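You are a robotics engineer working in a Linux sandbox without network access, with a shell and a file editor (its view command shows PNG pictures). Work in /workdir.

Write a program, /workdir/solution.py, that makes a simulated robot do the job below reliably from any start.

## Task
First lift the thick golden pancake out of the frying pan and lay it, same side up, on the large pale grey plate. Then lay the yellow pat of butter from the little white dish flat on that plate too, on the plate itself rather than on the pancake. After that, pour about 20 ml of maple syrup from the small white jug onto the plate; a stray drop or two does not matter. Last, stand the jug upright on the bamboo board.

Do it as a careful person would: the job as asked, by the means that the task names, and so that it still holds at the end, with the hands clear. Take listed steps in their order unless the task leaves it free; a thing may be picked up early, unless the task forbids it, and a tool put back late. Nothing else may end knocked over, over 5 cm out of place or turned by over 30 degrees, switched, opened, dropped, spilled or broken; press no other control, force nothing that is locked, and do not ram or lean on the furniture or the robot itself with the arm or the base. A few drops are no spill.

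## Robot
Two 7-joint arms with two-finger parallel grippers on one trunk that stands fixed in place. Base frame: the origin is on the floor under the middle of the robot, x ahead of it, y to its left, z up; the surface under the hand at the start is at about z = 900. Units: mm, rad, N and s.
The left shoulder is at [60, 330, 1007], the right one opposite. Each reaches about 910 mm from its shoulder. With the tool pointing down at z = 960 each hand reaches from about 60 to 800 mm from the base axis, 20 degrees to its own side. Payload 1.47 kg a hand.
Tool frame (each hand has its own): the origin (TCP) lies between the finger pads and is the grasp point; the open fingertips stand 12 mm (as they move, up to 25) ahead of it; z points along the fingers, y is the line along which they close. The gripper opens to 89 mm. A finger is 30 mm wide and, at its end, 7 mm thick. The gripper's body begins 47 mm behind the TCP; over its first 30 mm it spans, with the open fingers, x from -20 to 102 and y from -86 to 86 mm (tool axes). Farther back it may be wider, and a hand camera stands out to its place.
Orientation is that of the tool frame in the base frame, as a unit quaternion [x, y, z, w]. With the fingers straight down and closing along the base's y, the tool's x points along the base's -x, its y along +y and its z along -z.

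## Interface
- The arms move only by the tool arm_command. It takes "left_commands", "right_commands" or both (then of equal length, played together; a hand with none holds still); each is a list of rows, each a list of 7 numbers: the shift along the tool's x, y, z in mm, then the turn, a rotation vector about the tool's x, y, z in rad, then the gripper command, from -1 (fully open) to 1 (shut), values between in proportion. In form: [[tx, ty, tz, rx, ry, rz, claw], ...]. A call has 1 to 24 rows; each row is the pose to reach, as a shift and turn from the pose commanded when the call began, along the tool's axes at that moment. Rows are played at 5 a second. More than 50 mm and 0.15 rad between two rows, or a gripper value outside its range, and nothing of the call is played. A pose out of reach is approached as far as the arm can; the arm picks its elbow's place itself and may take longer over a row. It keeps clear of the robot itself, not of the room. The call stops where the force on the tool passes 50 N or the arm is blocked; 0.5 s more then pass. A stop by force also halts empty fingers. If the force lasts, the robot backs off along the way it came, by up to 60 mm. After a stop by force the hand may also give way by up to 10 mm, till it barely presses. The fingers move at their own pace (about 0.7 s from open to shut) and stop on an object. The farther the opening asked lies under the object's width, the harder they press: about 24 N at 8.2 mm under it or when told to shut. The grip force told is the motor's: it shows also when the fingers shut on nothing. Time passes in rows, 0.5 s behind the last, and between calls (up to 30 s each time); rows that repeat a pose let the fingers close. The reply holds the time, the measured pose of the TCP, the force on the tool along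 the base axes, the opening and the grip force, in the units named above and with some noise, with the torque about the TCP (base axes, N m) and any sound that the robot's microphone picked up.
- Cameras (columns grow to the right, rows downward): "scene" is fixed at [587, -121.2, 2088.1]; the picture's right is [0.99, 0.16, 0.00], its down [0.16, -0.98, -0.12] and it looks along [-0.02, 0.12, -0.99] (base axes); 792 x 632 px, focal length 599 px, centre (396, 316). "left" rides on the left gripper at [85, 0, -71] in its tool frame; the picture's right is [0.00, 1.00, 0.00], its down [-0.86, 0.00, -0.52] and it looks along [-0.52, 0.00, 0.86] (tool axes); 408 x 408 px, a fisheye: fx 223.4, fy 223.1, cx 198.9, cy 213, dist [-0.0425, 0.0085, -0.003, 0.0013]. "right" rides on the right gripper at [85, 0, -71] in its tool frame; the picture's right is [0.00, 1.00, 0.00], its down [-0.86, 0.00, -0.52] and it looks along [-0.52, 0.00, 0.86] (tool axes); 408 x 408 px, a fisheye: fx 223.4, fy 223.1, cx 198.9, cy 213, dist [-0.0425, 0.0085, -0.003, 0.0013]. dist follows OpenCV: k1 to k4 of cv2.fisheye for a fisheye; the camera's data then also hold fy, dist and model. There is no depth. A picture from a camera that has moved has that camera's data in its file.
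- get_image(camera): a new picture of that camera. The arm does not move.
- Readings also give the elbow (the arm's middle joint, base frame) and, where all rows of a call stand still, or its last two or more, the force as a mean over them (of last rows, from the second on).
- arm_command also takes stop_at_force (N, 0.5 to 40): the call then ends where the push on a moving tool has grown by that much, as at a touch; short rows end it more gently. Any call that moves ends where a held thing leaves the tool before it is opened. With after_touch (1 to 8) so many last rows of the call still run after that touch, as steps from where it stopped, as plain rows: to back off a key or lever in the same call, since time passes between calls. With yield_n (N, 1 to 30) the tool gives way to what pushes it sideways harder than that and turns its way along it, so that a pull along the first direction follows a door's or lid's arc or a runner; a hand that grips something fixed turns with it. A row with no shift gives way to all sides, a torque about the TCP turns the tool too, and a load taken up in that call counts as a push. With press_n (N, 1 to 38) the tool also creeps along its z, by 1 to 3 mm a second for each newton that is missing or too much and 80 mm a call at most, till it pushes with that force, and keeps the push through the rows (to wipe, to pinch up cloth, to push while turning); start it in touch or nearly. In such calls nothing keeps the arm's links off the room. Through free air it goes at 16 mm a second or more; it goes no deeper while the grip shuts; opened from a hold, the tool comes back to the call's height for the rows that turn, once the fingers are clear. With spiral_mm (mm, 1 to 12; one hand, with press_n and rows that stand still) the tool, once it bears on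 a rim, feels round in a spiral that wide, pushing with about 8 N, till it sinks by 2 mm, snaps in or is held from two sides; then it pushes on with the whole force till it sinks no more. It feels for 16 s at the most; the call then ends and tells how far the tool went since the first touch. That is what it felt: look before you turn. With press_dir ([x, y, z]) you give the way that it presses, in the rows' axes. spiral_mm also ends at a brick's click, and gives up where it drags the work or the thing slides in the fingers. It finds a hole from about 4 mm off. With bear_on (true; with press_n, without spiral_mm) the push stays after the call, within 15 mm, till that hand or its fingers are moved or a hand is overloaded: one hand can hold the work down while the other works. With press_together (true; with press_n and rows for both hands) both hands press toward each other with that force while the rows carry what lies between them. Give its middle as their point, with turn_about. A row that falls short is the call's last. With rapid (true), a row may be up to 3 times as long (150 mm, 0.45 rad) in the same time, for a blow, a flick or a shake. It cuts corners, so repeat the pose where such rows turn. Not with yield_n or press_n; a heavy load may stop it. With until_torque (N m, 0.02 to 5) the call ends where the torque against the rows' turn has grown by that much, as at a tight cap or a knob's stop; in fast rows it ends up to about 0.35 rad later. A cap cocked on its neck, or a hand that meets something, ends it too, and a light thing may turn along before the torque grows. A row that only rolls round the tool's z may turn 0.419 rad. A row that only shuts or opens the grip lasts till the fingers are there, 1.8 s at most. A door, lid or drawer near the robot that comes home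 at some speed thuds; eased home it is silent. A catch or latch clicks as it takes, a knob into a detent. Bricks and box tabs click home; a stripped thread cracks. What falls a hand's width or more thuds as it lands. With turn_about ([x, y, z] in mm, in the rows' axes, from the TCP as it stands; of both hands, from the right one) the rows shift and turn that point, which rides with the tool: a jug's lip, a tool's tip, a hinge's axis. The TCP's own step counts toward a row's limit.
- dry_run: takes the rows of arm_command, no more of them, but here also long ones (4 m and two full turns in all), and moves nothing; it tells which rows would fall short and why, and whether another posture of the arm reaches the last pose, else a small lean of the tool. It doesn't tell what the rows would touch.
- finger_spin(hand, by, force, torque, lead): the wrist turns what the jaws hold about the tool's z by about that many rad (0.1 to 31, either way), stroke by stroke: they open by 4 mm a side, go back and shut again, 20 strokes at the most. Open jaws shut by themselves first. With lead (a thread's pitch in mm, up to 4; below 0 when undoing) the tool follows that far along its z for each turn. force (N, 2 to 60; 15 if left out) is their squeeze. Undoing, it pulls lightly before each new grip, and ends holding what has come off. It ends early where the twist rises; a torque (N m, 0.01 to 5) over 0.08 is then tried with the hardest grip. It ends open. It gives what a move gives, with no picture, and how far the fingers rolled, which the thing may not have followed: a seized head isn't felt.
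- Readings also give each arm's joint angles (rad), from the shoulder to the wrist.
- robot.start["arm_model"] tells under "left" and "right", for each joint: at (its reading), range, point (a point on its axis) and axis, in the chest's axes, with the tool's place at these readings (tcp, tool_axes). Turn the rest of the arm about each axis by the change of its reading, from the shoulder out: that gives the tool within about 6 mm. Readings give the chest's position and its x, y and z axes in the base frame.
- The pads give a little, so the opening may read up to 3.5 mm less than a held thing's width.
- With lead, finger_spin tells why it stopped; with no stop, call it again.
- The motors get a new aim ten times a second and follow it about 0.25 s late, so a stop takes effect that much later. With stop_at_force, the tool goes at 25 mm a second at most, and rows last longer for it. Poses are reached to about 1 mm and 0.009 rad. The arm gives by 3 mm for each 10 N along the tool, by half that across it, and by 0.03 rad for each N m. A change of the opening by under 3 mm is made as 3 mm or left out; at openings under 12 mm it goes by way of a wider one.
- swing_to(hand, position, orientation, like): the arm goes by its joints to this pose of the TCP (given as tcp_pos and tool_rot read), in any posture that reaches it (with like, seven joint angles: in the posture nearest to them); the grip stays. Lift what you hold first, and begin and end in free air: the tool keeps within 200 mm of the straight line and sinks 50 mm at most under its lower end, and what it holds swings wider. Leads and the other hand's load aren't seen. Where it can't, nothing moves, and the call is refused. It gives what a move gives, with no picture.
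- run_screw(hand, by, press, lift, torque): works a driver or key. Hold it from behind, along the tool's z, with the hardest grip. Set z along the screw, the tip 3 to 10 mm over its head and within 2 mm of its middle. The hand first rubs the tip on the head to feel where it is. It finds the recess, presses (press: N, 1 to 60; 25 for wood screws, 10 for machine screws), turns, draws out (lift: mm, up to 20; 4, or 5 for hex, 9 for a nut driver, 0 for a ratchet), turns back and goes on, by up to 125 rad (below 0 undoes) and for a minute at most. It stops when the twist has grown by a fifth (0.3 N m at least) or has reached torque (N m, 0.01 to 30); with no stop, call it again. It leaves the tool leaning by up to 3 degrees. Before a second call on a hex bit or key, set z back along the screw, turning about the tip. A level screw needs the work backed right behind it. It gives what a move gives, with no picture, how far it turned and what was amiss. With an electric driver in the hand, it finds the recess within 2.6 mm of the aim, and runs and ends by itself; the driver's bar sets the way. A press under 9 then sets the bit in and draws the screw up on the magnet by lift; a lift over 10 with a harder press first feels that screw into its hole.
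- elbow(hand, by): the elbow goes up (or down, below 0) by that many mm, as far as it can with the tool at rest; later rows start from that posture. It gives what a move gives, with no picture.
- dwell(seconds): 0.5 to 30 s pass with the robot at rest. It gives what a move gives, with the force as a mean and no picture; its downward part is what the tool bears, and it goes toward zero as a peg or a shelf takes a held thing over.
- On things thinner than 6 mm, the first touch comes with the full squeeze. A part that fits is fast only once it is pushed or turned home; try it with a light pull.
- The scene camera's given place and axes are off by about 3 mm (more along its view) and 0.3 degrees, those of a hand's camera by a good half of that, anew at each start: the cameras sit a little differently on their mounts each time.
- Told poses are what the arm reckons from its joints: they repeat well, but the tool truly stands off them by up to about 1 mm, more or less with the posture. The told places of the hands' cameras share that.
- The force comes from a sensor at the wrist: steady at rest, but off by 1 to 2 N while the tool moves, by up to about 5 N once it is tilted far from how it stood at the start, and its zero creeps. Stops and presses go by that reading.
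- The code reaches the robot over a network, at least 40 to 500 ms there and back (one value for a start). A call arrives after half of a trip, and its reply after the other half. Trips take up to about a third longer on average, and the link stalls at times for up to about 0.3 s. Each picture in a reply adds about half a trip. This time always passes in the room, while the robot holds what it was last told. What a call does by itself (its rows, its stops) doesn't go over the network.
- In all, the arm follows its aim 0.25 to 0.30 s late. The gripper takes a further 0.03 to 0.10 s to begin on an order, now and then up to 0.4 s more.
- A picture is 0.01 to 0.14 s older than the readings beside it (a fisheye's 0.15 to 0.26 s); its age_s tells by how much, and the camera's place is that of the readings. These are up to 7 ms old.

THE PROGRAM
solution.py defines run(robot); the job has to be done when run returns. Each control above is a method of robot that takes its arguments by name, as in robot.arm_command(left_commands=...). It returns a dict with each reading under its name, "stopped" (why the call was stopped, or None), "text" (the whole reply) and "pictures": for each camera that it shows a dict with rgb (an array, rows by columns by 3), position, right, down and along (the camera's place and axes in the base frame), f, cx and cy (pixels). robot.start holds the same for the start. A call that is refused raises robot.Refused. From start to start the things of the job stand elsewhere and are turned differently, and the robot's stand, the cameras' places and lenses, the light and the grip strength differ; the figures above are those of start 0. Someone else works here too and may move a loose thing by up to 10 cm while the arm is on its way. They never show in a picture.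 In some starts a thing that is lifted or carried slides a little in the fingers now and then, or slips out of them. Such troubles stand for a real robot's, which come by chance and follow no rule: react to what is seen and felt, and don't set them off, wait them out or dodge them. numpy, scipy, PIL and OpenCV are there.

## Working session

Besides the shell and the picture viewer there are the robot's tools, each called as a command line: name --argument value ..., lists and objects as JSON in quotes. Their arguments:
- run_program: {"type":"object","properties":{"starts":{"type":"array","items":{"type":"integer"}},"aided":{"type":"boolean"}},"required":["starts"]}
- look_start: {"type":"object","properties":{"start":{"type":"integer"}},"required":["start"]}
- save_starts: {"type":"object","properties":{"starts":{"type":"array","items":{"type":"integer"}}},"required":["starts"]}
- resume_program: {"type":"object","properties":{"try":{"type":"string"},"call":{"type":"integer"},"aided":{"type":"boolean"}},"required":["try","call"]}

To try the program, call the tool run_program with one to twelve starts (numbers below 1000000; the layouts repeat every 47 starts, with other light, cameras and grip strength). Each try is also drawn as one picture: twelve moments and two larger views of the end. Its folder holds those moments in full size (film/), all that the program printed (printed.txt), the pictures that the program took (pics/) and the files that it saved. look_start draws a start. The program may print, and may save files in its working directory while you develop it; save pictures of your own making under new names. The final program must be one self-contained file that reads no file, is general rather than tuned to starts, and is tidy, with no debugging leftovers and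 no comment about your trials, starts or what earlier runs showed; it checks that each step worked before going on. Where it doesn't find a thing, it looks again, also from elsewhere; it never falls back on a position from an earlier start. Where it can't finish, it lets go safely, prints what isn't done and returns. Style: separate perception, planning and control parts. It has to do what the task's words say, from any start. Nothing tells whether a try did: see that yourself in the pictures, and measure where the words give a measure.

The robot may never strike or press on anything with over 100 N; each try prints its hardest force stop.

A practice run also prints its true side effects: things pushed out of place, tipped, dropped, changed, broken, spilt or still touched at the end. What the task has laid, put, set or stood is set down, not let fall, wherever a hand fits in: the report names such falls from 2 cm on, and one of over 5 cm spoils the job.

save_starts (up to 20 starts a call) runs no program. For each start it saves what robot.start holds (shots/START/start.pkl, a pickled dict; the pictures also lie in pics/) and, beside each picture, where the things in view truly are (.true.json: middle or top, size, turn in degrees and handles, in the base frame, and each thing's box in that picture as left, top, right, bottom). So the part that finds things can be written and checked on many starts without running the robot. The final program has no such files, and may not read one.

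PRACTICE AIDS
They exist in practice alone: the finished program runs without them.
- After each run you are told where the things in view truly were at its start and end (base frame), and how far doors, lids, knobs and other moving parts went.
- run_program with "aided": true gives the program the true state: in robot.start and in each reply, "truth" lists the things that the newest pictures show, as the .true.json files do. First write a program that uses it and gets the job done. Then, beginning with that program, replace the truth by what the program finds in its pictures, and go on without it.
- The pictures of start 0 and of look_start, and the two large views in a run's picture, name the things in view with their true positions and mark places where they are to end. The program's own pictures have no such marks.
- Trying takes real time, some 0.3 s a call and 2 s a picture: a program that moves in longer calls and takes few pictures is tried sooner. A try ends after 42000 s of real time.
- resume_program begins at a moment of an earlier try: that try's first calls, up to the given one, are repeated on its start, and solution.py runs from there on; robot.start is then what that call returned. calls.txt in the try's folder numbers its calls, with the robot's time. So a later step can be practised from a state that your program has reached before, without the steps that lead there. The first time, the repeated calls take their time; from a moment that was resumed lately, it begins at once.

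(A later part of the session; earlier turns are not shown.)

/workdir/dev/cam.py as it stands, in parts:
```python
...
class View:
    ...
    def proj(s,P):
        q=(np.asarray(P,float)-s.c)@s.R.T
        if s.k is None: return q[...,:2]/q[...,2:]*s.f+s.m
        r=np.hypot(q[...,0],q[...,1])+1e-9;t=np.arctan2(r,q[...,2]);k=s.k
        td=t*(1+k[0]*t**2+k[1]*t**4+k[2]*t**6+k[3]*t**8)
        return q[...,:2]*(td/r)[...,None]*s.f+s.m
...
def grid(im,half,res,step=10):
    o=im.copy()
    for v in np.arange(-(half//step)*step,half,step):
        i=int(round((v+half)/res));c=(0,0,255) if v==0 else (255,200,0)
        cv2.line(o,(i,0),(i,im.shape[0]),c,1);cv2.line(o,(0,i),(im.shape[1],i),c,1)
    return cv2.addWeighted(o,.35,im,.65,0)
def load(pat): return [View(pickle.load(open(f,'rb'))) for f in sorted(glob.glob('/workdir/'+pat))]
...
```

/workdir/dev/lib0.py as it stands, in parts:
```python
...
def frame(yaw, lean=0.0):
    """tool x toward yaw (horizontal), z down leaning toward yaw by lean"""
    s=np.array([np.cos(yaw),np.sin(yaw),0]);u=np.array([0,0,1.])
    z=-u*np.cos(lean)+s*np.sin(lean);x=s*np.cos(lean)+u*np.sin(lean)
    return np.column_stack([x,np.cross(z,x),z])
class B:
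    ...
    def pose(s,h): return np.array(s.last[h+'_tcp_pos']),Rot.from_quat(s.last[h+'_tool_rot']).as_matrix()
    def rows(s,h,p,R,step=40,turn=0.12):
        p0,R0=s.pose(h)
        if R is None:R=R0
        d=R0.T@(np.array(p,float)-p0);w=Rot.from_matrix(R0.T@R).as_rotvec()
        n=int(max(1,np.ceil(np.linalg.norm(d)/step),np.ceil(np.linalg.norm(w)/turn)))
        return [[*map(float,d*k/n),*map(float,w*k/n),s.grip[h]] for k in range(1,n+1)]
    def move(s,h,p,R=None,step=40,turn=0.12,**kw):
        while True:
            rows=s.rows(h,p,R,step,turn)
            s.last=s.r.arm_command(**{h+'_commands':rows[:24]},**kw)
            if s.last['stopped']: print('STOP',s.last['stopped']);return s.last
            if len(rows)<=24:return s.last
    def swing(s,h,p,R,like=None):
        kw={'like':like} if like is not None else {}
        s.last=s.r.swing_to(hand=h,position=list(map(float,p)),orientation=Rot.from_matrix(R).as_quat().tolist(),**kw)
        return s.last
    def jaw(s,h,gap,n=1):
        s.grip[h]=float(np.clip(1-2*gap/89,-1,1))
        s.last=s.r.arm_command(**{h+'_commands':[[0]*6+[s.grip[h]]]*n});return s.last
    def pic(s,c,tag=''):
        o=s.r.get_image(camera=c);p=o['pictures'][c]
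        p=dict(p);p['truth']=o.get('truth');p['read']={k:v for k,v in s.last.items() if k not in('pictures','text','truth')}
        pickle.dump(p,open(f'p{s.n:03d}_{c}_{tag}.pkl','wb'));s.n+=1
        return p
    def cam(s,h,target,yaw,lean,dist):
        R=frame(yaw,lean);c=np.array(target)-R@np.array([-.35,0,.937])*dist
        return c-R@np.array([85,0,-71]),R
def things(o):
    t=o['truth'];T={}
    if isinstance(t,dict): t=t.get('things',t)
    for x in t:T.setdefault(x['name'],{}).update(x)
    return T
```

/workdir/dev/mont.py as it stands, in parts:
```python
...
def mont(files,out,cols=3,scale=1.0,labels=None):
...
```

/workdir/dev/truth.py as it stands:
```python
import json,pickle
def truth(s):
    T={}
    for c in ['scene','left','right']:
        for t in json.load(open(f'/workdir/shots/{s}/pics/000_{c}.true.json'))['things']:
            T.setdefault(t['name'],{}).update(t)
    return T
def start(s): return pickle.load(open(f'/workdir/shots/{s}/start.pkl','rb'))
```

View /tmp/m.png

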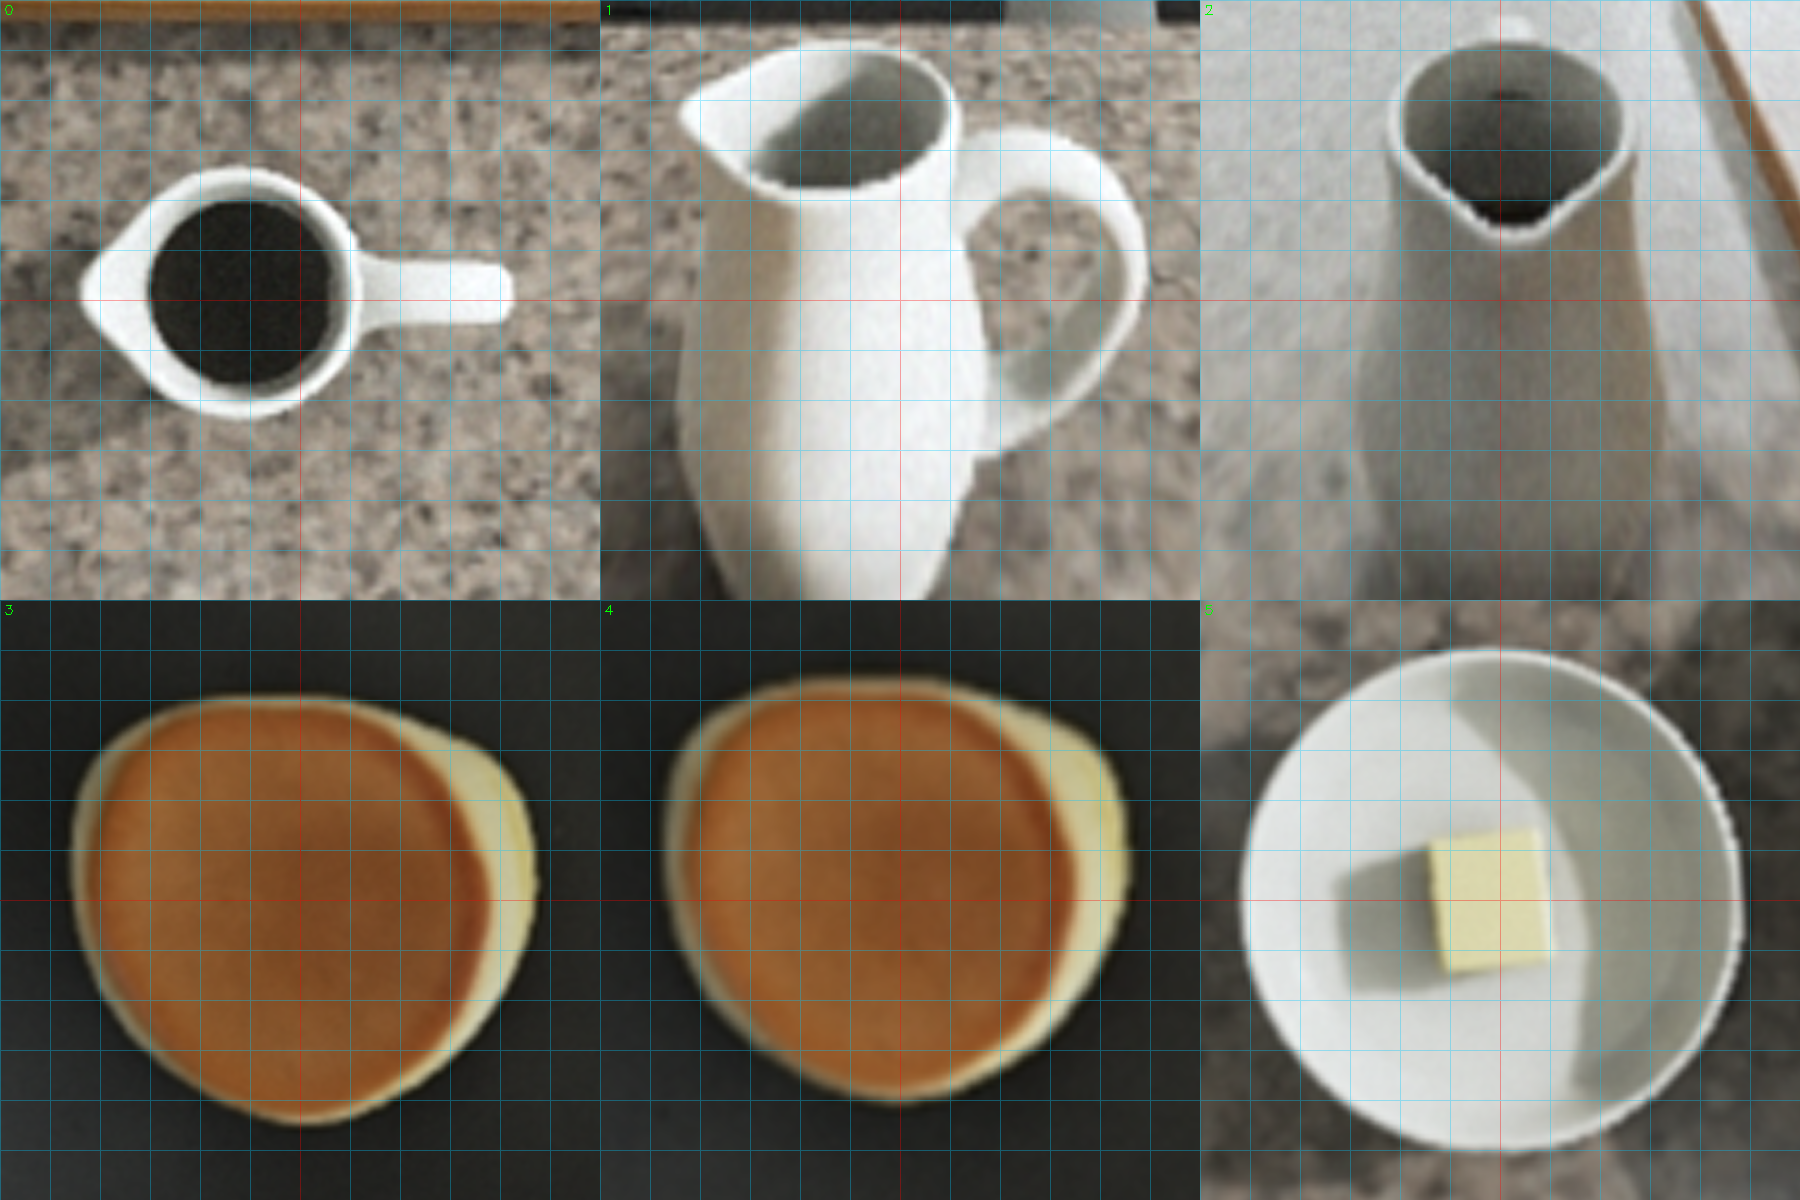

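```bash
cd /workdir/dev; cat > hull.py <<'E'
from cam import *;from mont import mont
from truth import *
from scipy import ndimage as ni
C=load('runs/003_start0/*cake.pkl')
g=np.arange(-55,55,.5);X,Y=np.meshgrid(g,g,indexing='ij')
ims=[];H={}
for z in range(945,979,4):
    P=np.stack([X+749,Y+359,0*X+z],-1);ok=np.ones(X.shape,bool)
    for v in C:
        uv=v.proj(P);r=ni.map_coordinates(v.rgb[...,0].astype(float),[uv[...,1],uv[...,0]],order=1)
        mx=ni.maximum_filter(v.rgb[...,0].astype(float),5);mx=ni.map_coordinates(mx,[uv[...,1],uv[...,0]],order=1)
        ok&=ni.binary_fill_holes((r>58)&(r>(mx+35)/2))
    H[z]=ok;ims.append(grid(cv2.resize(np.dstack([ok[::-1,::-1]]*3).astype(np.uint8)*200,None,fx=2,fy=2),55,.25))
    print(z,' '.join('%d:%.0f..%.0f'%(a,(X*np.cos(np.radians(a))+Y*np.sin(np.radians(a)))[ok].min(),(X*np.cos(np.radians(a))+Y*np.sin(np.radians(a)))[ok].max()) for a in range(-90,90,15)))
ok=np.any([H[z] for z in H if z<975],0)
print([(a,round(np.ptp((X*np.cos(np.radians(a))+Y*np.sin(np.radians(a)))[ok]))) for a in range(-90,90,10)])
mont(ims,'/tmp/m.png',3,labels=list(H))
E
python3 hull.py
```

```text
945 -90:-43..42 -75:-41..45 -60:-38..47 -45:-36..50 -30:-36..50 -15:-38..48 0:-38..48 15:-38..51 30:-37..54 45:-37..53 60:-38..49 75:-41..46
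949 -90:-44..44 -75:-43..45 -60:-41..47 -45:-39..48 -30:-38..48 -15:-39..46 0:-39..46 15:-39..49 30:-38..52 45:-38..52 60:-39..49 75:-42..46
953 -90:-46..44 -75:-44..46 -60:-43..46 -45:-41..47 -30:-39..46 -15:-39..44 0:-40..44 15:-39..47 30:-39..50 45:-39..51 60:-40..48 75:-43..47
957 -90:-46..46 -75:-45..46 -60:-43..46 -45:-41..46 -30:-40..44 -15:-40..43 0:-40..42 15:-39..45 30:-39..48 45:-40..49 60:-41..48 75:-43..47
961 -90:-45..45 -75:-44..46 -60:-43..45 -45:-41..44 -30:-40..42 -15:-40..41 0:-40..40 15:-40..43 30:-39..46 45:-40..48 60:-41..47 75:-43..47
965 -90:-44..44 -75:-43..45 -60:-43..45 -45:-41..43 -30:-40..40 -15:-40..39 0:-40..38 15:-40..41 30:-39..44 45:-40..46 60:-41..47 75:-43..46
969 -90:-43..43 -75:-43..43 -60:-42..43 -45:-41..41 -30:-40..37 -15:-41..36 0:-40..36 15:-40..39 30:-40..42 45:-40..45 60:-40..46 75:-42..45
973 -90:-42..42 -75:-42..41 -60:-42..40 -45:-41..39 -30:-40..35 -15:-41..33 0:-41..34 15:-41..37 30:-40..40 45:-40..42 60:-40..44 75:-42..43
977 -90:-39..38 -75:-40..38 -60:-41..37 -45:-41..35 -30:-41..32 -15:-41..30 0:-42..30 15:-41..33 30:-40..35 45:-40..37 60:-40..39 75:-39..39
[(-90, 92), (-80, 91), (-70, 90), (-60, 90), (-50, 91), (-40, 91), (-30, 90), (-20, 89), (-10, 89), (0, 89), (10, 91), (20, 92), (30, 93), (40, 94), (50, 92), (60, 90), (70, 89), (80, 91)]
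```

View /tmp/m.png

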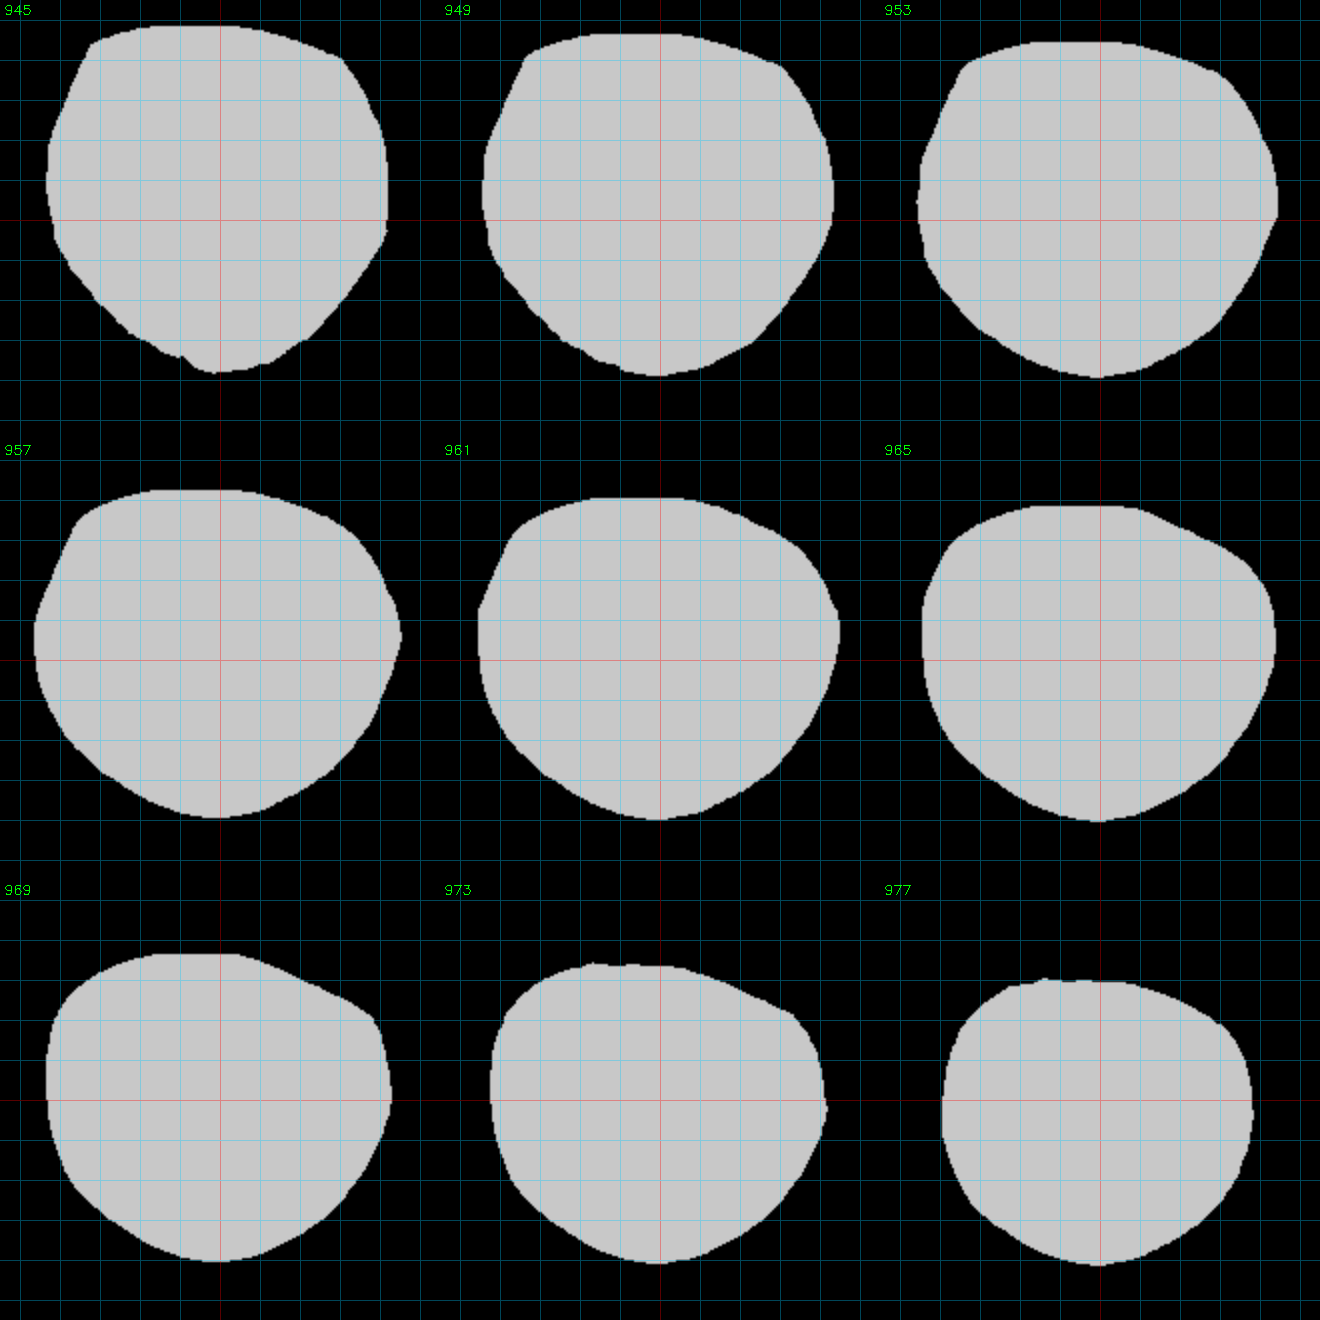

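```bash
cd /workdir; cat >> dev/lib0.py <<'E'
def show(b,h,tag=''):
    o=b.last;print(tag,o['clock'],o[h+'_tcp_pos'],'F',o[h+'_force'],o[h+'_ft_torque'],'gap',o[h+'_finger_gap'],o[h+'_grasp_force'],o['stopped'] or '',[l for l in o['text'].split('\n') if not l.startswith(('left','right','chest','clock'))] or '')
def leaned(yaw,lean,toward=0.):
    return Rot.from_rotvec(lean*np.array([np.sin(toward),-np.cos(toward),0])).as_matrix()@frame(yaw)
E
cat dev/lib0.py > solution.py; cat >> solution.py <<'E'
def run(robot):
    b=B(robot);T=things(robot.start);h='left'
    b.swing('left',[400,350,1200],frame(0),[0,0,0,1.4,0,1.4,0])
    b.swing('right',[400,-300,1200],frame(0),[0,0,0,1.4,0,1.4,0])
    c=np.array(T['golden pancake']['centre'])+[-2,0,0]
    R=leaned(np.radians(82),0.03)
    b.move(h,c+[-20,0,80],R);show(b,h)
    b.move(h,c+[0,0,45],R);show(b,h);b.pic(h,'over');print(b.last['text'])
    print(robot.dry_run(left_commands=b.rows(h,c+[100,0,0],R,10))['text'])
    b.move(h,c+[0,0,2],R,stop_at_force=4);show(b,h);b.pic(h,'down')
    for g in [85,82,79,76,73,70]:
        b.jaw(h,g);show(b,h,g)
        if b.last['left_grasp_force']>3:break
    b.pic(h,'grip')
    b.move(h,c+[0,0,30],R,step=10);show(b,h)
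    b.move(h,c+[-30,0,100],R,step=20);show(b,h);print(b.pic(h,'lift')['truth'][0])
    b.last=robot.dwell(seconds=2);print(b.last['text'])
    p=np.array(things(b.pic('scene'))['serving plate']['centre'])
    b.move(h,p+[0,0,150],R);show(b,h);robot.dwell(seconds=4)
    p=np.array(things(b.pic('scene'))['serving plate']['centre'])
    b.move(h,p+[0,0,50],R);show(b,h);robot.dwell(seconds=4)
    p=np.array(things(b.pic('scene'))['serving plate']['centre'])
    b.move(h,p+[0,0,35],R);show(b,h)
    b.move(h,p+[0,0,5],R,step=2,stop_at_force=2.5);show(b,h);print(b.last['text'])
    b.jaw(h,89);b.move(h,p+[0,0,100],R)
    c=np.array(things(b.pic('scene'))['golden pancake']['centre'])
    for yaw,lean,d in [(1.57,.36,250),(1.57,-.5,220),(2.4,-.4,220),(0.8,-.5,220),(0,-.5,220),(-0.8,-.5,220),(-1.57,-.5,220),(-2.4,-.4,220)]:
        q,R=b.cam(h,c,yaw,lean,d)
        b.move(h,q,R);b.pic(h,'cake');show(b,h)
    b.move(h,p+[0,0,150],frame(-1))
    t=T['butter pat'];c=np.array(t['centre']);k=np.array(t['corners']);d=k[0]-k[3]
    R=frame(np.arctan2(d[1],d[0]))
    b.move(h,c+[0,0,80],R);b.jaw(h,38);b.pic(h,'butter')
    b.move(h,c+[0,0,35],R);show(b,h)
    b.move(h,c+[0,0,5],R,step=2,stop_at_force=2.5);show(b,h)
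    b.move(h,b.pose(h)[0]+[0,0,3.5],R);show(b,h)
    for g in [29,26,23,20,17,14]:
        b.jaw(h,g);show(b,h,g)
        if b.last['left_grasp_force']>3:break
    b.pic(h,'bgrip')
    b.move(h,c+[0,0,90],R,step=20);show(b,h);b.pic(h,'blift')
    b.move(h,p+[-70,0,90],R);b.move(h,p+[-70,0,35],R)
    b.move(h,p+[-70,0,5],R,step=2,stop_at_force=2.5);show(b,h)
    b.jaw(h,34);b.move(h,p+[-70,0,100],R);print(b.pic(h,'bdone')['truth'])
    b.move(h,[350,380,1200],frame(0))
E
```

```text
(no output)
```

run_program --starts '[0]' --aided true

```text
start 0: the program ran to its end; ended at 155 s after 130 calls; force stops 0; side effects: frying pan is still touched; picture: runs/004_start0/film.png
truly, at the start (base frame, mm): golden pancake middle [749.0, 359.0, 960.0]; serving plate middle [374.0, 162.0, 912.0], turned 180.0 degrees; butter pat middle [370.0, 350.0, 914.0]; syrup jug middle [439.0, -214.0, 940.0], turned -90.0 degrees; bamboo board top [662.0, -160.0, 918.0], turned -90.0 degrees; bamboo board middle [662.0, -160.0, 909.0], turned -90.0 degrees; top kitchen unit drawer middle [497.0, -92.0, 778.0], slid to 0.0 (shut 0.0, open 475.0); fork middle [650.0, -202.0, 929.0], turned -2.0 degrees; butter dish middle [370.0, 350.0, 910.0], turned -90.0 degrees; spoon middle [650.0, -245.0, 927.0], turned 1.0 degrees
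truly, at the end (base frame, mm): golden pancake middle [739.0, 360.0, 960.0]; serving plate middle [375.0, 162.0, 912.0], turned 179.0 degrees; butter pat middle [370.0, 350.0, 914.0]; syrup jug middle [439.0, -214.0, 940.0], turned -90.0 degrees; bamboo board top [662.0, -160.0, 918.0], turned -90.0 degrees; front right knob middle [577.0, 365.0, 916.0], turned to 0.0 degrees (shut 0.0, open 160.0); back right knob middle [577.0, 445.0, 916.0], turned to 0.0 degrees (shut 0.0, open 160.0); frying pan middle [837.0, 342.0, 977.0], turned -5.0 degrees; back left knob middle [577.0, 525.0, 916.0], turned to 0.0 degrees (shut 0.0, open 160.0); right pan support middle [832.0, 347.0, 921.0], turned -90.0 degrees; butter dish middle [370.0, 350.0, 910.0], turned -90.0 degrees; front left knob middle [577.0, 605.0, 916.0], turned to 0.0 degrees (shut 0.0, open 160.0); small burner cap middle [725.0, 618.0, 923.0], turned -90.0 degrees; medium burner cap middle [946.0, 348.0, 923.0], turned -90.0 degrees; left pan support middle [832.0, 626.0, 921.0], turned -90.0 degrees; slotted turner middle [890.0, 37.0, 924.0], turned 101.0 degrees
truly, parts that move: top kitchen unit drawer slides from 0 (shut) to 475 (open) mm: 0 at the start, 0 to 0 on the way, 0 at the end; front right knob turns from 0 (shut) to 160 (open) degrees: 0 at the start, 0 to 0 on the way, 0 at the end; back right knob turns from 0 (shut) to 160 (open) degrees: 0 at the start, 0 to 0 on the way, 0 at the end; back left knob turns from 0 (shut) to 160 (open) degrees: 0 at the start, 0 to 0 on the way, 0 at the end; front left knob turns from 0 (shut) to 160 (open) degrees: 0 at the start, 0 to 0 on the way, 0 at the end; oven temperature dial turns from 0 (shut) to 260 (open) degrees: 0 at the start, 0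 to 0 on the way, 0 at the end
': [375.0, 162.0, 912.0], 'size': [234.0, 234.0, 25.0], 'yaw': 179.0, 'tilt': 0, 'foot_top_z': [900.0, 925.0]}, {'name': 'butter pat', 'centre': [370.0, 350.0, 914.0], 'corners': [[384.0, 340.0, 914.0], [382.0, 362.0, 914.0], [356.0, 359.0, 914.0], [358.0, 338.0, 914.0]], 'top_z': 919.0}, {'name': 'syrup jug', 'centre': [439.0, -214.0, 940.0], 'size': [92.0, 60.0, 80.0], 'yaw': -90.0, 'tilt': 0, 'foot_top_z': [900.0, 980.0], 'handles': [[439.0, -256.0, 951.0]]}, {'name': 'bamboo board', 'top': [662.0, -160.0, 918.0], 'size': [480.0, 270.0], 'yaw': -90.0}, {'name': 'front right knob', 'centre': [577.0, 365.0, 916.0], 'handles': [[577.0, 365.0, 923.0]], 'moves': 'turns', 'axis': [0.0, 0.0, 1.0], 'pivot': [577.0, 365.0, 906.0], 'now': 0.0, 'shut_open': [0.0, 160.0]}, {'name': 'back right knob', 'centre': [577.0, 445.0, 916.0], 'handles': [[577.0, 445.0, 923.0]], 'moves': 'turns', 'axis': [0.0, 0.0, 1.0], 'pivot': [577.0, 445.0, 906.0], 'now': 0.0, 'shut_open': [0.0, 160.0]}, {'name': 'frying pan', 'centre': [837.0, 342.0, 977.0], 'size': [465.0, 281.0, 74.0], 'yaw': -5.0, 'tilt': 0, 'foot_top_z': [940.0, 1014.0], 'handles': [[985.0, 329.0, 992.0]]}, {'name': 'back left knob', 'centre': [577.0, 525.0, 916.0], 'handles': [[577.0, 525.0, 923.0]], 'moves': 'turns', 'axis': [0.0, 0.0, 1.0], 'pivot': [577.0, 525.0, 906.0], 'now': 0.0, 'shut_open': [0.0, 160.0]}, {'name': 'right pan support', 'centre': [832.0, 347.0, 921.0], 'size': [271.0, 430.0, 38.0], 'yaw': -90.0, 'tilt': 0, 'foot_top_z': [902.0, 940.0]}, {'name': 'butter dish', 'centre': [370.0, 350.0, 910.0], 'size': [100.0, 98.0, 20.0], 'yaw': -90.0, 'tilt': 0, 'foot_top_z': [900.0, 920.0]}, {'name': 'front left knob', 'centre': [577.0, 605.0, 916.0], 'handles': [[577.0, 605.0, 923.0]], 'moves':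 'turns', 'axis': [0.0, 0.0, 1.0], 'pivot': [577.0, 605.0, 906.0], 'now': 0.0, 'shut_open': [0.0, 160.0]}, {'name': 'small burner cap', 'centre': [725.0, 618.0, 923.0], 'size': [47.0, 47.0, 6.0], 'yaw': -90.0, 'tilt': 0, 'foot_top_z': [920.0, 926.0]}, {'name': 'medium burner cap', 'centre': [946.0, 348.0, 923.0], 'size': [63.0, 63.0, 6.0], 'yaw': -90.0, 'tilt': 0, 'foot_top_z': [920.0, 926.0]}, {'name': 'left pan support', 'centre': [832.0, 626.0, 921.0], 'size': [263.0, 430.0, 38.0], 'yaw': -90.0, 'tilt': 0, 'foot_top_z': [902.0, 940.0]}, {'name': 'slotted turner', 'centre': [890.0, 37.0, 924.0], 'size': [330.0, 81.0, 75.0], 'yaw': 101.0, 'tilt': 20, 'foot_top_z': [832.0, 1016.0], 'handles': [[905.0, -41.0, 905.0]]}]
```

```bash
cd /workdir; cut -c1-420 runs/004_start0/printed.txt | grep -v '^right\|^chest' | head -90
```

```text
 10.1 [728.6, 360.2, 1040.1] F [0.9, -0.6, 0.2] [0.08, 0.1, 0.0] gap 88.8 0.1  
 10.9 [744.3, 359.5, 1009.5] F [-0.2, -0.3, 1.4] [0.05, 0.0, 0.0] gap 88.8 0.0  
clock: 10.9
left_tcp_pos: [744.3, 359.5, 1009.5]
left_tool_rot: [0.754, 0.657, 0.016, 0.01]
left_force: [-0.2, -0.3, 1.4]
left_ft_torque: [0.05, 0.0, 0.0]
left_finger_gap: 88.8
left_grasp_force: 0.0
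left_joint angles: [-0.035, 1.04, -0.038, 0.333, 0.031, 1.73, 1.384]
left_elbow: [339.0, 342.0, 1110.1]
left joints allow a turn about the tool's z of: [0.175, 0.0]
left hand would fall short: row 1, 2, 3, 4, 5, 6, 7, 8, 9, 10, 11, 12 (row 1: the arm is stretched; short by 11.0 mm and 0.0 rad; no clear posture reaches the last pose from here)
 13.5 [748.2, 357.8, 958.3] F [0.1, -0.1, 0.0] [0.01, 0.01, 0.01] gap 88.8 0.1  
85 14.9 [748.1, 357.9, 958.9] F [0.9, 0.2, 1.8] [0.03, 0.11, -0.01] gap 85.1 0.4  
82 16.2 [747.8, 358.2, 959.5] F [-0.2, 0.5, 2.4] [-0.01, 0.12, 0.0] gap 82.3 1.0  
79 17.5 [747.4, 357.9, 960.7] F [-0.2, 0.1, 4.3] [0.02, 0.27, 0.0] gap 79.2 1.8  
76 18.5 [746.9, 358.1, 961.3] F [-2.7, -0.3, 5.4] [0.08, 0.32, 0.07] gap 76.7 3.8  
 19.8 [748.6, 358.9, 986.3] F [0.6, 0.2, -0.6] [-0.01, 0.1, 0.0] gap 75.6 0.4  
STOP stopped in row 3 (left hand): the held thing left the tool; the commanded pose is now the measured one
 21.1 [730.9, 359.5, 1028.6] F [0.1, -0.1, 0.1] [0.01, 0.01, 0.0] gap 75.3 0.0 stopped in row 3 (left hand): the held thing left the tool; the commanded pose is now the measured one ['stopped in row 3 (left hand): the held thing left the tool; the commanded pose is now the measured one']
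{'name': 'golden pancake', 'centre': [743.0, 359.0, 960.0], 'corners': [[782.0, 380.0, 950.0], [737.0, 401.0, 950.0], [702.0, 349.0, 972.0], [758.0, 314.0, 950.0]], 'top_z': 977.0}
clock: 23.8
left_tcp_pos: [731.0, 359.5, 1028.5]
left_tool_rot: [0.753, 0.657, 0.012, 0.011]
left_force: [-0.1, 0.0, 0.1]
left_mean force: [0.17, 0.01, 0.02]
left_ft_torque: [0.01, -0.01, 0.0]
left_finger_gap: 75.3
left_grasp_force: 0.0
left_joint angles: [-0.042, 0.85, -0.012, 0.618, 0.012, 1.641, 1.388]
left_elbow: [315.1, 341.0, 1161.0]
 27.4 [374.5, 162.3, 1062.0] F [0.4, 0.1, -0.1] [0.01, 0.06, 0.0] gap 75.3 0.1  
 33.4 [373.6, 162.1, 962.1] F [0.3, -0.2, -0.1] [0.04, 0.06, 0.0] gap 75.3 0.0  
 38.9 [374.4, 162.0, 947.4] F [0.2, 0.1, 0.2] [0.01, 0.02, 0.01] gap 75.3 0.1  
STOP stopped in row 14 (left hand): the force on the tool changed by as much as was asked; the commanded pose now lies on the row's line, as far along as the tool got
 42.2 [375.1, 161.8, 924.8] F [0.5, 0.1, 0.0] [-0.01, 0.09, -0.02] gap 75.6 0.1 stopped in row 14 (left hand): the force on the tool changed by as much as was asked; the commanded pose now lies on the row's line, as far along as the tool got ["stopped in row 14 (left hand): the force on the tool changed by as much as was asked; the commanded pose now lies on the row's line, as far along as the tool got"]
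clock: 42.2
left_tcp_pos: [375.1, 161.8, 924.8]
left_tool_rot: [0.754, 0.657, 0.011, 0.01]
left_force: [0.5, 0.1, 0.0]
left_ft_torque: [-0.01, 0.09, -0.02]
left_finger_gap: 75.6
left_grasp_force: 0.1
left_joint angles: [0.229, -0.361, 0.258, 2.524, 0.096, 0.944, 1.85]
left_elbow: [1.9, 330.0, 1299.1]
left joints allow a turn about the tool's z of: [5.76, -1.92]
stopped in row 14 (left hand): the force on the tool changed by as much as was asked; the commanded pose now lies on the row's line, as far along as the tool got
 48.3 [686.6, 281.9, 1097.0] F [0.5, -0.2, -0.2] [0.04, 0.08, 0.0] gap 88.8 0.1  
 49.3 [690.2, 294.3, 1094.6] F [0.2, 0.1, -0.8] [0.03, 0.04, 0.0] gap 88.8 0.0  
 52.5 [710.1, 388.8, 1087.6] F [0.4, -0.1, 0.0] [0.04, 0.03, 0.01] gap 88.8 0.0  
 54.2 [729.0, 391.2, 1085.6] F [0.6, 0.0, -0.1] [-0.02, 0.08, -0.02] gap 88.8 0.1  
 55.9 [728.3, 392.1, 1085.7] F [0.7, 0.4, 0.1] [-0.04, 0.09, -0.04] gap 88.8 0.1  
 56.7 [727.3, 392.2, 1085.1] F [0.6, 0.3, 0.0] [-0.02, 0.07, -0.01] gap 88.8 0.0  
 61.2 [736.6, 338.6, 1082.3] F [1.1, -0.4, 0.0] [0.07, 0.16, 0.07] gap 88.8 0.0  
 62.2 [734.7, 338.2, 1083.0] F [1.0, -0.3, 0.3] [0.06, 0.16, 0.06] gap 88.8 0.0  
 66.7 [734.1, 335.8, 1082.7] F [0.9, 0.0, 0.1] [0.02, 0.15, 0.05] gap 38.1 0.1  
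STOP stopped in row 3 (left hand): the force on the tool changed by as much as was asked; the commanded pose now lies on the row's line, as far along as the tool got
 138.1 [630.3, 331.7, 1015.1] F [0.7, 0.0, 0.4] [0.0, 0.13, 0.03] gap 38.1 0.0 stopped in row 3 (left hand): the force on the tool changed by as much as was asked; the commanded pose now lies on the row's line, as far along as the tool got ["stopped in row 3 (left hand): the force on the tool changed by as much as was asked; the commanded pose now lies on the row's line, as far along as the tool got"]
 138.8 [630.0, 331.7, 1015.1] F [0.8, 0.0, 0.6] [0.0, 0.12, 0.03] gap 38.1 0.1  
29 139.8 [630.0, 331.7, 1015.0] F [0.9, 0.2, -0.1] [-0.01, 0.13, 0.03] gap 28.8 0.1  
26 140.6 [630.0, 331.7, 1015.1] F [0.7, 0.2, -0.1] [-0.01, 0.1, 0.02] gap 26.0 0.0  
23 141.9 [630.0, 331.7, 1015.1] F [0.9, 0.3, -0.1] [-0.02, 0.13, 0.03] gap 22.7 0.1  
20 142.7 [630.0, 331.7, 1015.1] F [0.9, 0.0, -0.2] [0.02, 0.13, 0.05] gap 19.9 0.1  
17 144.0 [630.0, 331.7, 1015.1] F [0.6, 0.3, -0.2] [-0.01, 0.07, 0.03] gap 16.8 0.1  
14 144.8 [630.0, 331.7, 1015.1] F [1.0, 0.3, 0.0] [-0.02, 0.15, 0.04] gap 14.0 0.0  
 145.7 [630.0, 331.7, 1015.1] F [0.9, 0.2, -0.2] [0.0, 0.13, 0.04] gap 14.0 0.0  
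STOP stopped in row 2 (left hand): the force on the tool changed by as much as was asked; the commanded pose now lies on the row's line, as far along as the tool got
 151.9 [626.4, 327.8, 1010.1] F [1.1, 0.0, 0.0] [0.01, 0.13, 0.04] gap 14.0 0.0 stopped in row 2 (left hand): the force on the tool changed by as much as was asked; the commanded pose now lies on the row's line, as far along as the tool got ["stopped in row 2 (left hand): the force on the tool changed by as much as was asked; the commanded pose now lies on the row's line, as far along as the tool got"]
[{'name': 'golden pancake', 'centre': [739.0, 360.0, 960.0], 'corners': [[778.0, 380.0, 950.0], [734.0, 402.0, 950.0], [697.0, 351.0, 972.0], [753.0, 315.0, 950.0]], 'top_z': 977.0}, {'name': 'serving plate', 'centre': [375.0, 162.0, 912.0], 'size': [234.0, 234.0, 25.0], 'yaw': 179.0, 'tilt': 0, 'foot_top_z': [900.0, 925.0]}, {'name': 'butter pat', 'centre': [370.0, 350.0, 914.0], 'corners': [[384.0, 340.0, 914.0], [
```

View /workdir/runs/004_start0/film.png

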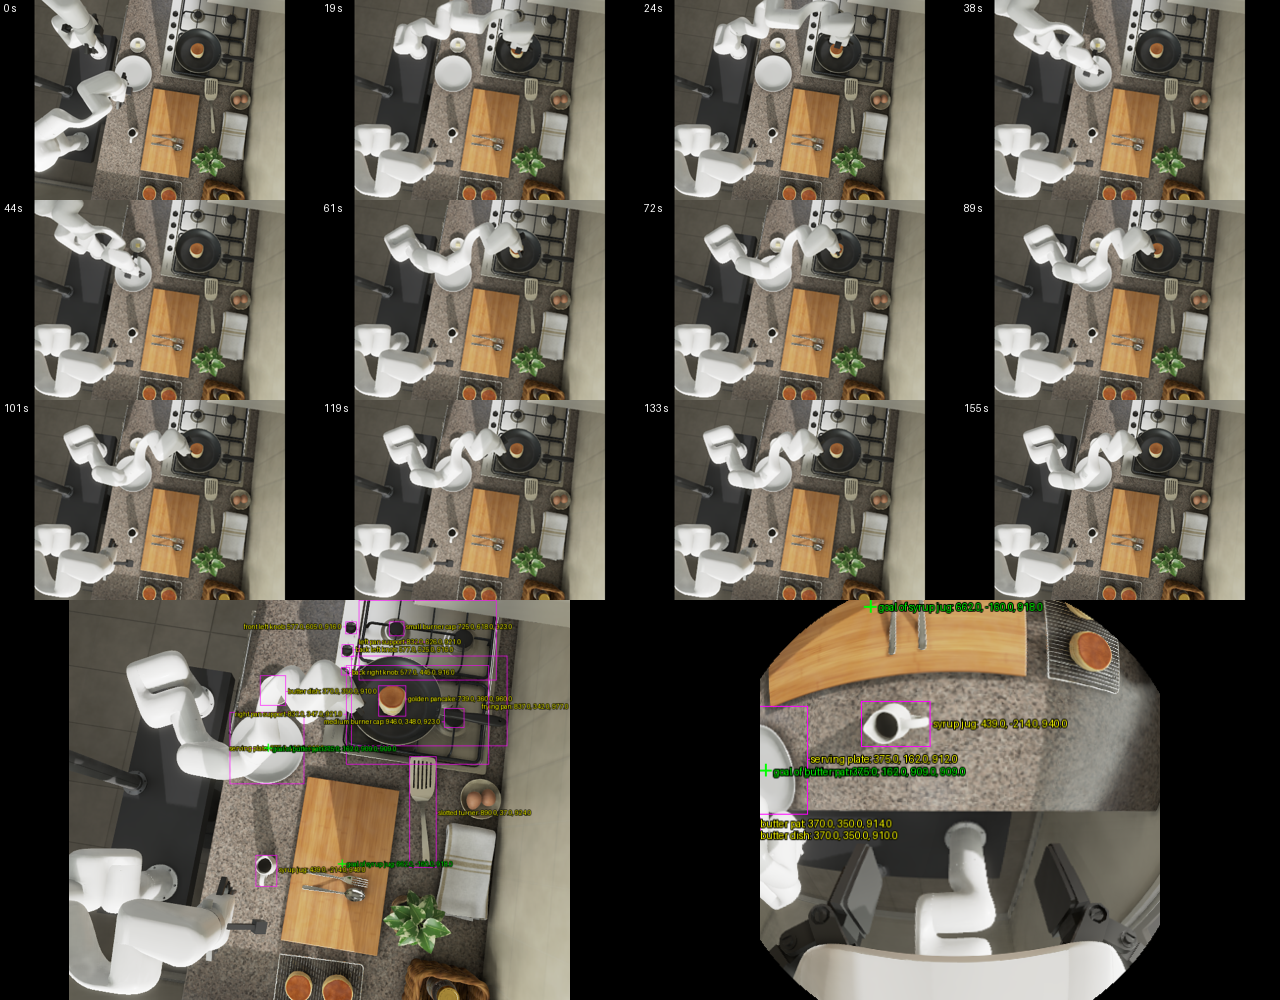

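```bash
cd /workdir; sed -i "s/,\[l for l in o\['text'\].split('\\\\n') if not l.startswith(('left','right','chest','clock'))\] or '')/,[l for l in o['text'].split('\\\\n') if not l.startswith(('left','right','chest','clock','stopped'))] or '')/; s/o\['stopped'\] or '',/(o['stopped'] or '')[:70],/; s/print('STOP',s.last\['stopped'\])/print('STOP',s.last['stopped'][:90])/" dev/lib0.py
cat dev/lib0.py > solution.py; cat >> solution.py <<'E'
def run(robot):
    b=B(robot);T=things(robot.start);h='left'
    b.swing('left',[400,350,1200],frame(0),[0,0,0,1.4,0,1.4,0])
    b.swing('right',[400,-300,1200],frame(0),[0,0,0,1.4,0,1.4,0])
    c=np.array(T['golden pancake']['centre'])+[-2,0,0]
    R=leaned(np.radians(82),0.04)
    b.move(h,c+[-20,0,80],R);show(b,h)
    b.move(h,c+[-2,0,40],R);show(b,h);b.pic(h,'over')
    b.move(h,c+[0,0,6],R,stop_at_force=4);show(b,h);b.pic(h,'down')
    for g in [82,79,76,73,70,67,64,61]:
        b.jaw(h,g);show(b,h,g)
        if b.last['left_grasp_force']>5:break
    b.pic(h,'grip')
    b.move(h,c+[0,0,30],R,step=10);show(b,h)
    b.move(h,c+[-40,0,100],R,step=20);show(b,h);print(b.pic(h,'lift')['truth'][0])
    if b.last['left_grasp_force']<1:return
    b.last=robot.dwell(seconds=2);show(b,h);print(b.last['left_mean force'])
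    p=np.array(things(b.pic('scene'))['serving plate']['centre'])
    b.move(h,p+[0,0,150],R);show(b,h)
    p=np.array(things(b.pic('scene'))['serving plate']['centre'])
    b.move(h,p+[0,0,35],R);show(b,h)
    b.move(h,p+[0,0,5],R,step=2,stop_at_force=2.5);show(b,h)
    b.jaw(h,89);b.move(h,p+[0,0,100],R)
    c=np.array(things(b.pic('scene'))['golden pancake']['centre']);print(c)
    for yaw,lean,d in [(1.57,.36,250),(1.57,-.5,220),(2.4,-.4,220),(0.8,-.5,220),(0,-.5,220),(-0.8,-.5,220),(-1.57,-.5,220),(-2.4,-.4,220)]:
        q,R=b.cam(h,c,yaw,lean,d)
        b.move(h,q,R);b.pic(h,'cake');show(b,h)
    b.move(h,p+[0,0,150],frame(-1))
    t=T['butter pat'];c=np.array(t['centre']);k=np.array(t['corners']);d=k[0]-k[3]
    R=frame(np.arctan2(d[1],d[0]))
    b.move(h,c+[0,0,80],R);b.jaw(h,38);b.pic(h,'butter')
    b.move(h,c+[0,0,35],R);show(b,h)
    b.move(h,c+[0,0,5],R,step=2,stop_at_force=2.5);show(b,h)
    b.move(h,b.pose(h)[0]+[0,0,3.5],R);show(b,h)
    for g in [29,26,23,20,17,14]:
        b.jaw(h,g);show(b,h,g)
        if b.last['left_grasp_force']>3:break
    b.pic(h,'bgrip')
    b.move(h,c+[0,0,90],R,step=20);show(b,h);b.pic(h,'blift')
    p=np.array(things(b.pic('scene'))['serving plate']['centre'])
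    b.move(h,p+[-70,0,90],R);b.move(h,p+[-70,0,35],R)
    b.move(h,p+[-70,0,5],R,step=2,stop_at_force=2.5);show(b,h)
    b.jaw(h,34);b.move(h,p+[-70,0,100],R);print(b.pic(h,'bdone')['truth'][:3])
    b.move(h,[350,380,1200],frame(0))
E
```

```text
(no output)
```

run_program --starts '[0]' --aided true

```text
start 0: the program ran to its end; ended at 82 s after 67 calls; force stops 0; side effects: none; picture: runs/005_start0/film.png
truly, at the start (base frame, mm): golden pancake middle [749.0, 359.0, 960.0]; serving plate middle [374.0, 162.0, 912.0], turned 180.0 degrees; butter pat middle [370.0, 350.0, 914.0]; syrup jug middle [439.0, -214.0, 940.0], turned -90.0 degrees; bamboo board top [662.0, -160.0, 918.0], turned -90.0 degrees; bamboo board middle [662.0, -160.0, 909.0], turned -90.0 degrees; top kitchen unit drawer middle [497.0, -92.0, 778.0], slid to 0.0 (shut 0.0, open 475.0); fork middle [650.0, -202.0, 929.0], turned -2.0 degrees; butter dish middle [370.0, 350.0, 910.0], turned -90.0 degrees; spoon middle [650.0, -245.0, 927.0], turned 1.0 degrees
truly, at the end (base frame, mm): golden pancake middle [375.0, 163.0, 922.0]; serving plate middle [373.0, 163.0, 912.0], turned 179.0 degrees; butter pat middle [302.0, 177.0, 916.0]; syrup jug middle [439.0, -214.0, 940.0], turned -90.0 degrees; bamboo board top [662.0, -160.0, 918.0], turned -90.0 degrees; butter dish middle [370.0, 350.0, 910.0], turned -90.0 degrees; front right knob middle [577.0, 365.0, 916.0], turned to 0.0 degrees (shut 0.0, open 160.0); back right knob middle [577.0, 445.0, 916.0], turned to 0.0 degrees (shut 0.0, open 160.0); back left knob middle [577.0, 525.0, 916.0], turned to 0.0 degrees (shut 0.0, open 160.0); spoon middle [650.0, -245.0, 927.0], turned 1.0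 degrees; fork middle [650.0, -202.0, 929.0], turned -2.0 degrees; small dark pancake middle [592.0, -528.0, 929.0]; oven temperature dial middle [237.0, 315.0, 806.0], turned to 0.0 degrees (shut 0.0, open 260.0); bamboo board middle [662.0, -160.0, 909.0], turned -90.0 degrees; front left knob middle [577.0, 605.0, 916.0], turned to 0.0 degrees (shut 0.0, open 160.0); cooling rack middle [650.0, -525.0, 908.0], turned -88.0 degrees
truly, parts that move: top kitchen unit drawer slides from 0 (shut) to 475 (open) mm: 0 at the start, 0 to 0 on the way, 0 at the end; front right knob turns from 0 (shut) to 160 (open) degrees: 0 at the start, 0 to 0 on the way, 0 at the end; back right knob turns from 0 (shut) to 160 (open) degrees: 0 at the start, 0 to 0 on the way, 0 at the end; back left knob turns from 0 (shut) to 160 (open) degrees: 0 at the start, 0 to 0 on the way, 0 at the end; front left knob turns from 0 (shut) to 160 (open) degrees: 0 at the start, 0 to 0 on the way, 0 at the end; oven temperature dial turns from 0 (shut) to 260 (open) degrees: 0 at the start, 0 to 0 on the way, 0 at the end; oven mode dial turns from 0 (shut) to 270 (open) degrees: 0 at the start, 0 to 0 on the way, 0 at the end
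asked; the 
 34.2 [373.9, 162.0, 931.1] F [0.6, -0.2, 0.9] [0.06, 0.01, 0.01] gap 61.3 2.0 stopped in row 11 (left hand): the force on the tool changed by as muc 
[376. 162. 922.]
 38.1 [376.3, 107.2, 1075.9] F [0.6, 0.5, -0.5] [-0.03, 0.1, 0.03] gap 88.8 0.1  
 40.4 [376.1, 219.5, 1044.2] F [0.0, 0.1, -0.2] [-0.02, -0.01, 0.02] gap 88.8 0.1  
 42.5 [343.1, 193.0, 1049.6] F [0.4, -0.1, 0.1] [0.05, 0.06, 0.01] gap 88.8 0.1  
 45.9 [416.0, 202.5, 1045.1] F [0.2, -0.1, -0.4] [-0.02, 0.03, -0.02] gap 88.8 0.0  
 48.0 [433.5, 161.9, 1043.8] F [-0.1, 0.4, -0.3] [-0.06, 0.01, 0.02] gap 88.8 0.1  
 50.2 [416.2, 120.1, 1044.3] F [0.3, -0.1, -0.3] [0.02, 0.07, -0.01] gap 88.8 0.0  
 52.2 [376.3, 104.7, 1043.9] F [1.0, -0.5, 0.1] [0.06, 0.15, 0.07] gap 88.8 0.0  
 54.3 [341.7, 131.1, 1049.6] F [0.8, -0.3, 0.0] [0.08, 0.13, 0.06] gap 88.8 0.1  
 62.2 [370.5, 349.8, 949.6] F [0.4, -0.2, 0.0] [0.04, 0.05, -0.01] gap 37.5 0.0  
STOP stopped in row 11 (left hand): the force on the tool changed by as much as was asked; the 
 64.9 [370.2, 350.1, 932.2] F [0.1, -0.2, 0.2] [0.04, 0.06, 0.01] gap 37.5 0.0 stopped in row 11 (left hand): the force on the tool changed by as muc 
 65.6 [369.8, 350.1, 935.6] F [0.2, 0.2, -0.5] [-0.02, 0.04, 0.0] gap 37.5 0.1  
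29 66.6 [369.8, 350.1, 935.6] F [0.6, 0.1, 0.0] [0.0, 0.1, 0.0] gap 28.8 0.0  
26 67.4 [369.8, 350.1, 935.6] F [0.5, 0.0, -0.3] [0.01, 0.07, 0.0] gap 25.5 0.1  
23 68.7 [369.8, 350.1, 935.7] F [0.7, -0.2, 0.1] [0.02, 0.11, 0.0] gap 22.7 0.3  
20 69.7 [369.9, 350.1, 935.8] F [0.8, -0.1, 0.2] [0.02, 0.13, 0.0] gap 20.7 2.5  
17 70.7 [369.9, 350.2, 936.3] F [0.6, -0.2, 0.9] [0.04, 0.09, -0.01] gap 18.5 3.8  
 72.1 [370.1, 349.5, 1004.4] F [0.4, -0.2, -0.2] [0.03, 0.07, 0.0] gap 17.9 2.5  
STOP stopped in row 9 (left hand): the force on the tool changed by as much as was asked; the c
 77.3 [304.5, 162.2, 934.9] F [0.7, 0.2, 0.4] [-0.01, 0.08, -0.01] gap 17.6 2.2 stopped in row 9 (left hand): the force on the tool changed by as much 
[{'name': 'golden pancake', 'centre': [375.0, 163.0, 922.0], 'corners': [[410.0, 190.0, 912.0], [354.0, 200.0, 918.0], [338.0, 142.0, 929.0], [397.0, 121.0, 912.0]], 'top_z': 940.0}, {'name': 'serving plate', 'centre': [373.0, 163.0, 912.0], 'size': [234.0, 234.0, 25.0], 'yaw': 179.0, 'tilt': 0, 'foot_top_z': [900.0, 925.0]}, {'name': 'butter pat', 'centre': [302.0, 177.0, 916.0], 'corners': [[317.0, 172.0, 919.0], [316.0, 183.0, 913.0], [288.0, 182.0, 913.0], [288.0, 170.0, 919.0]], 'top_z': 926.0}]
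```

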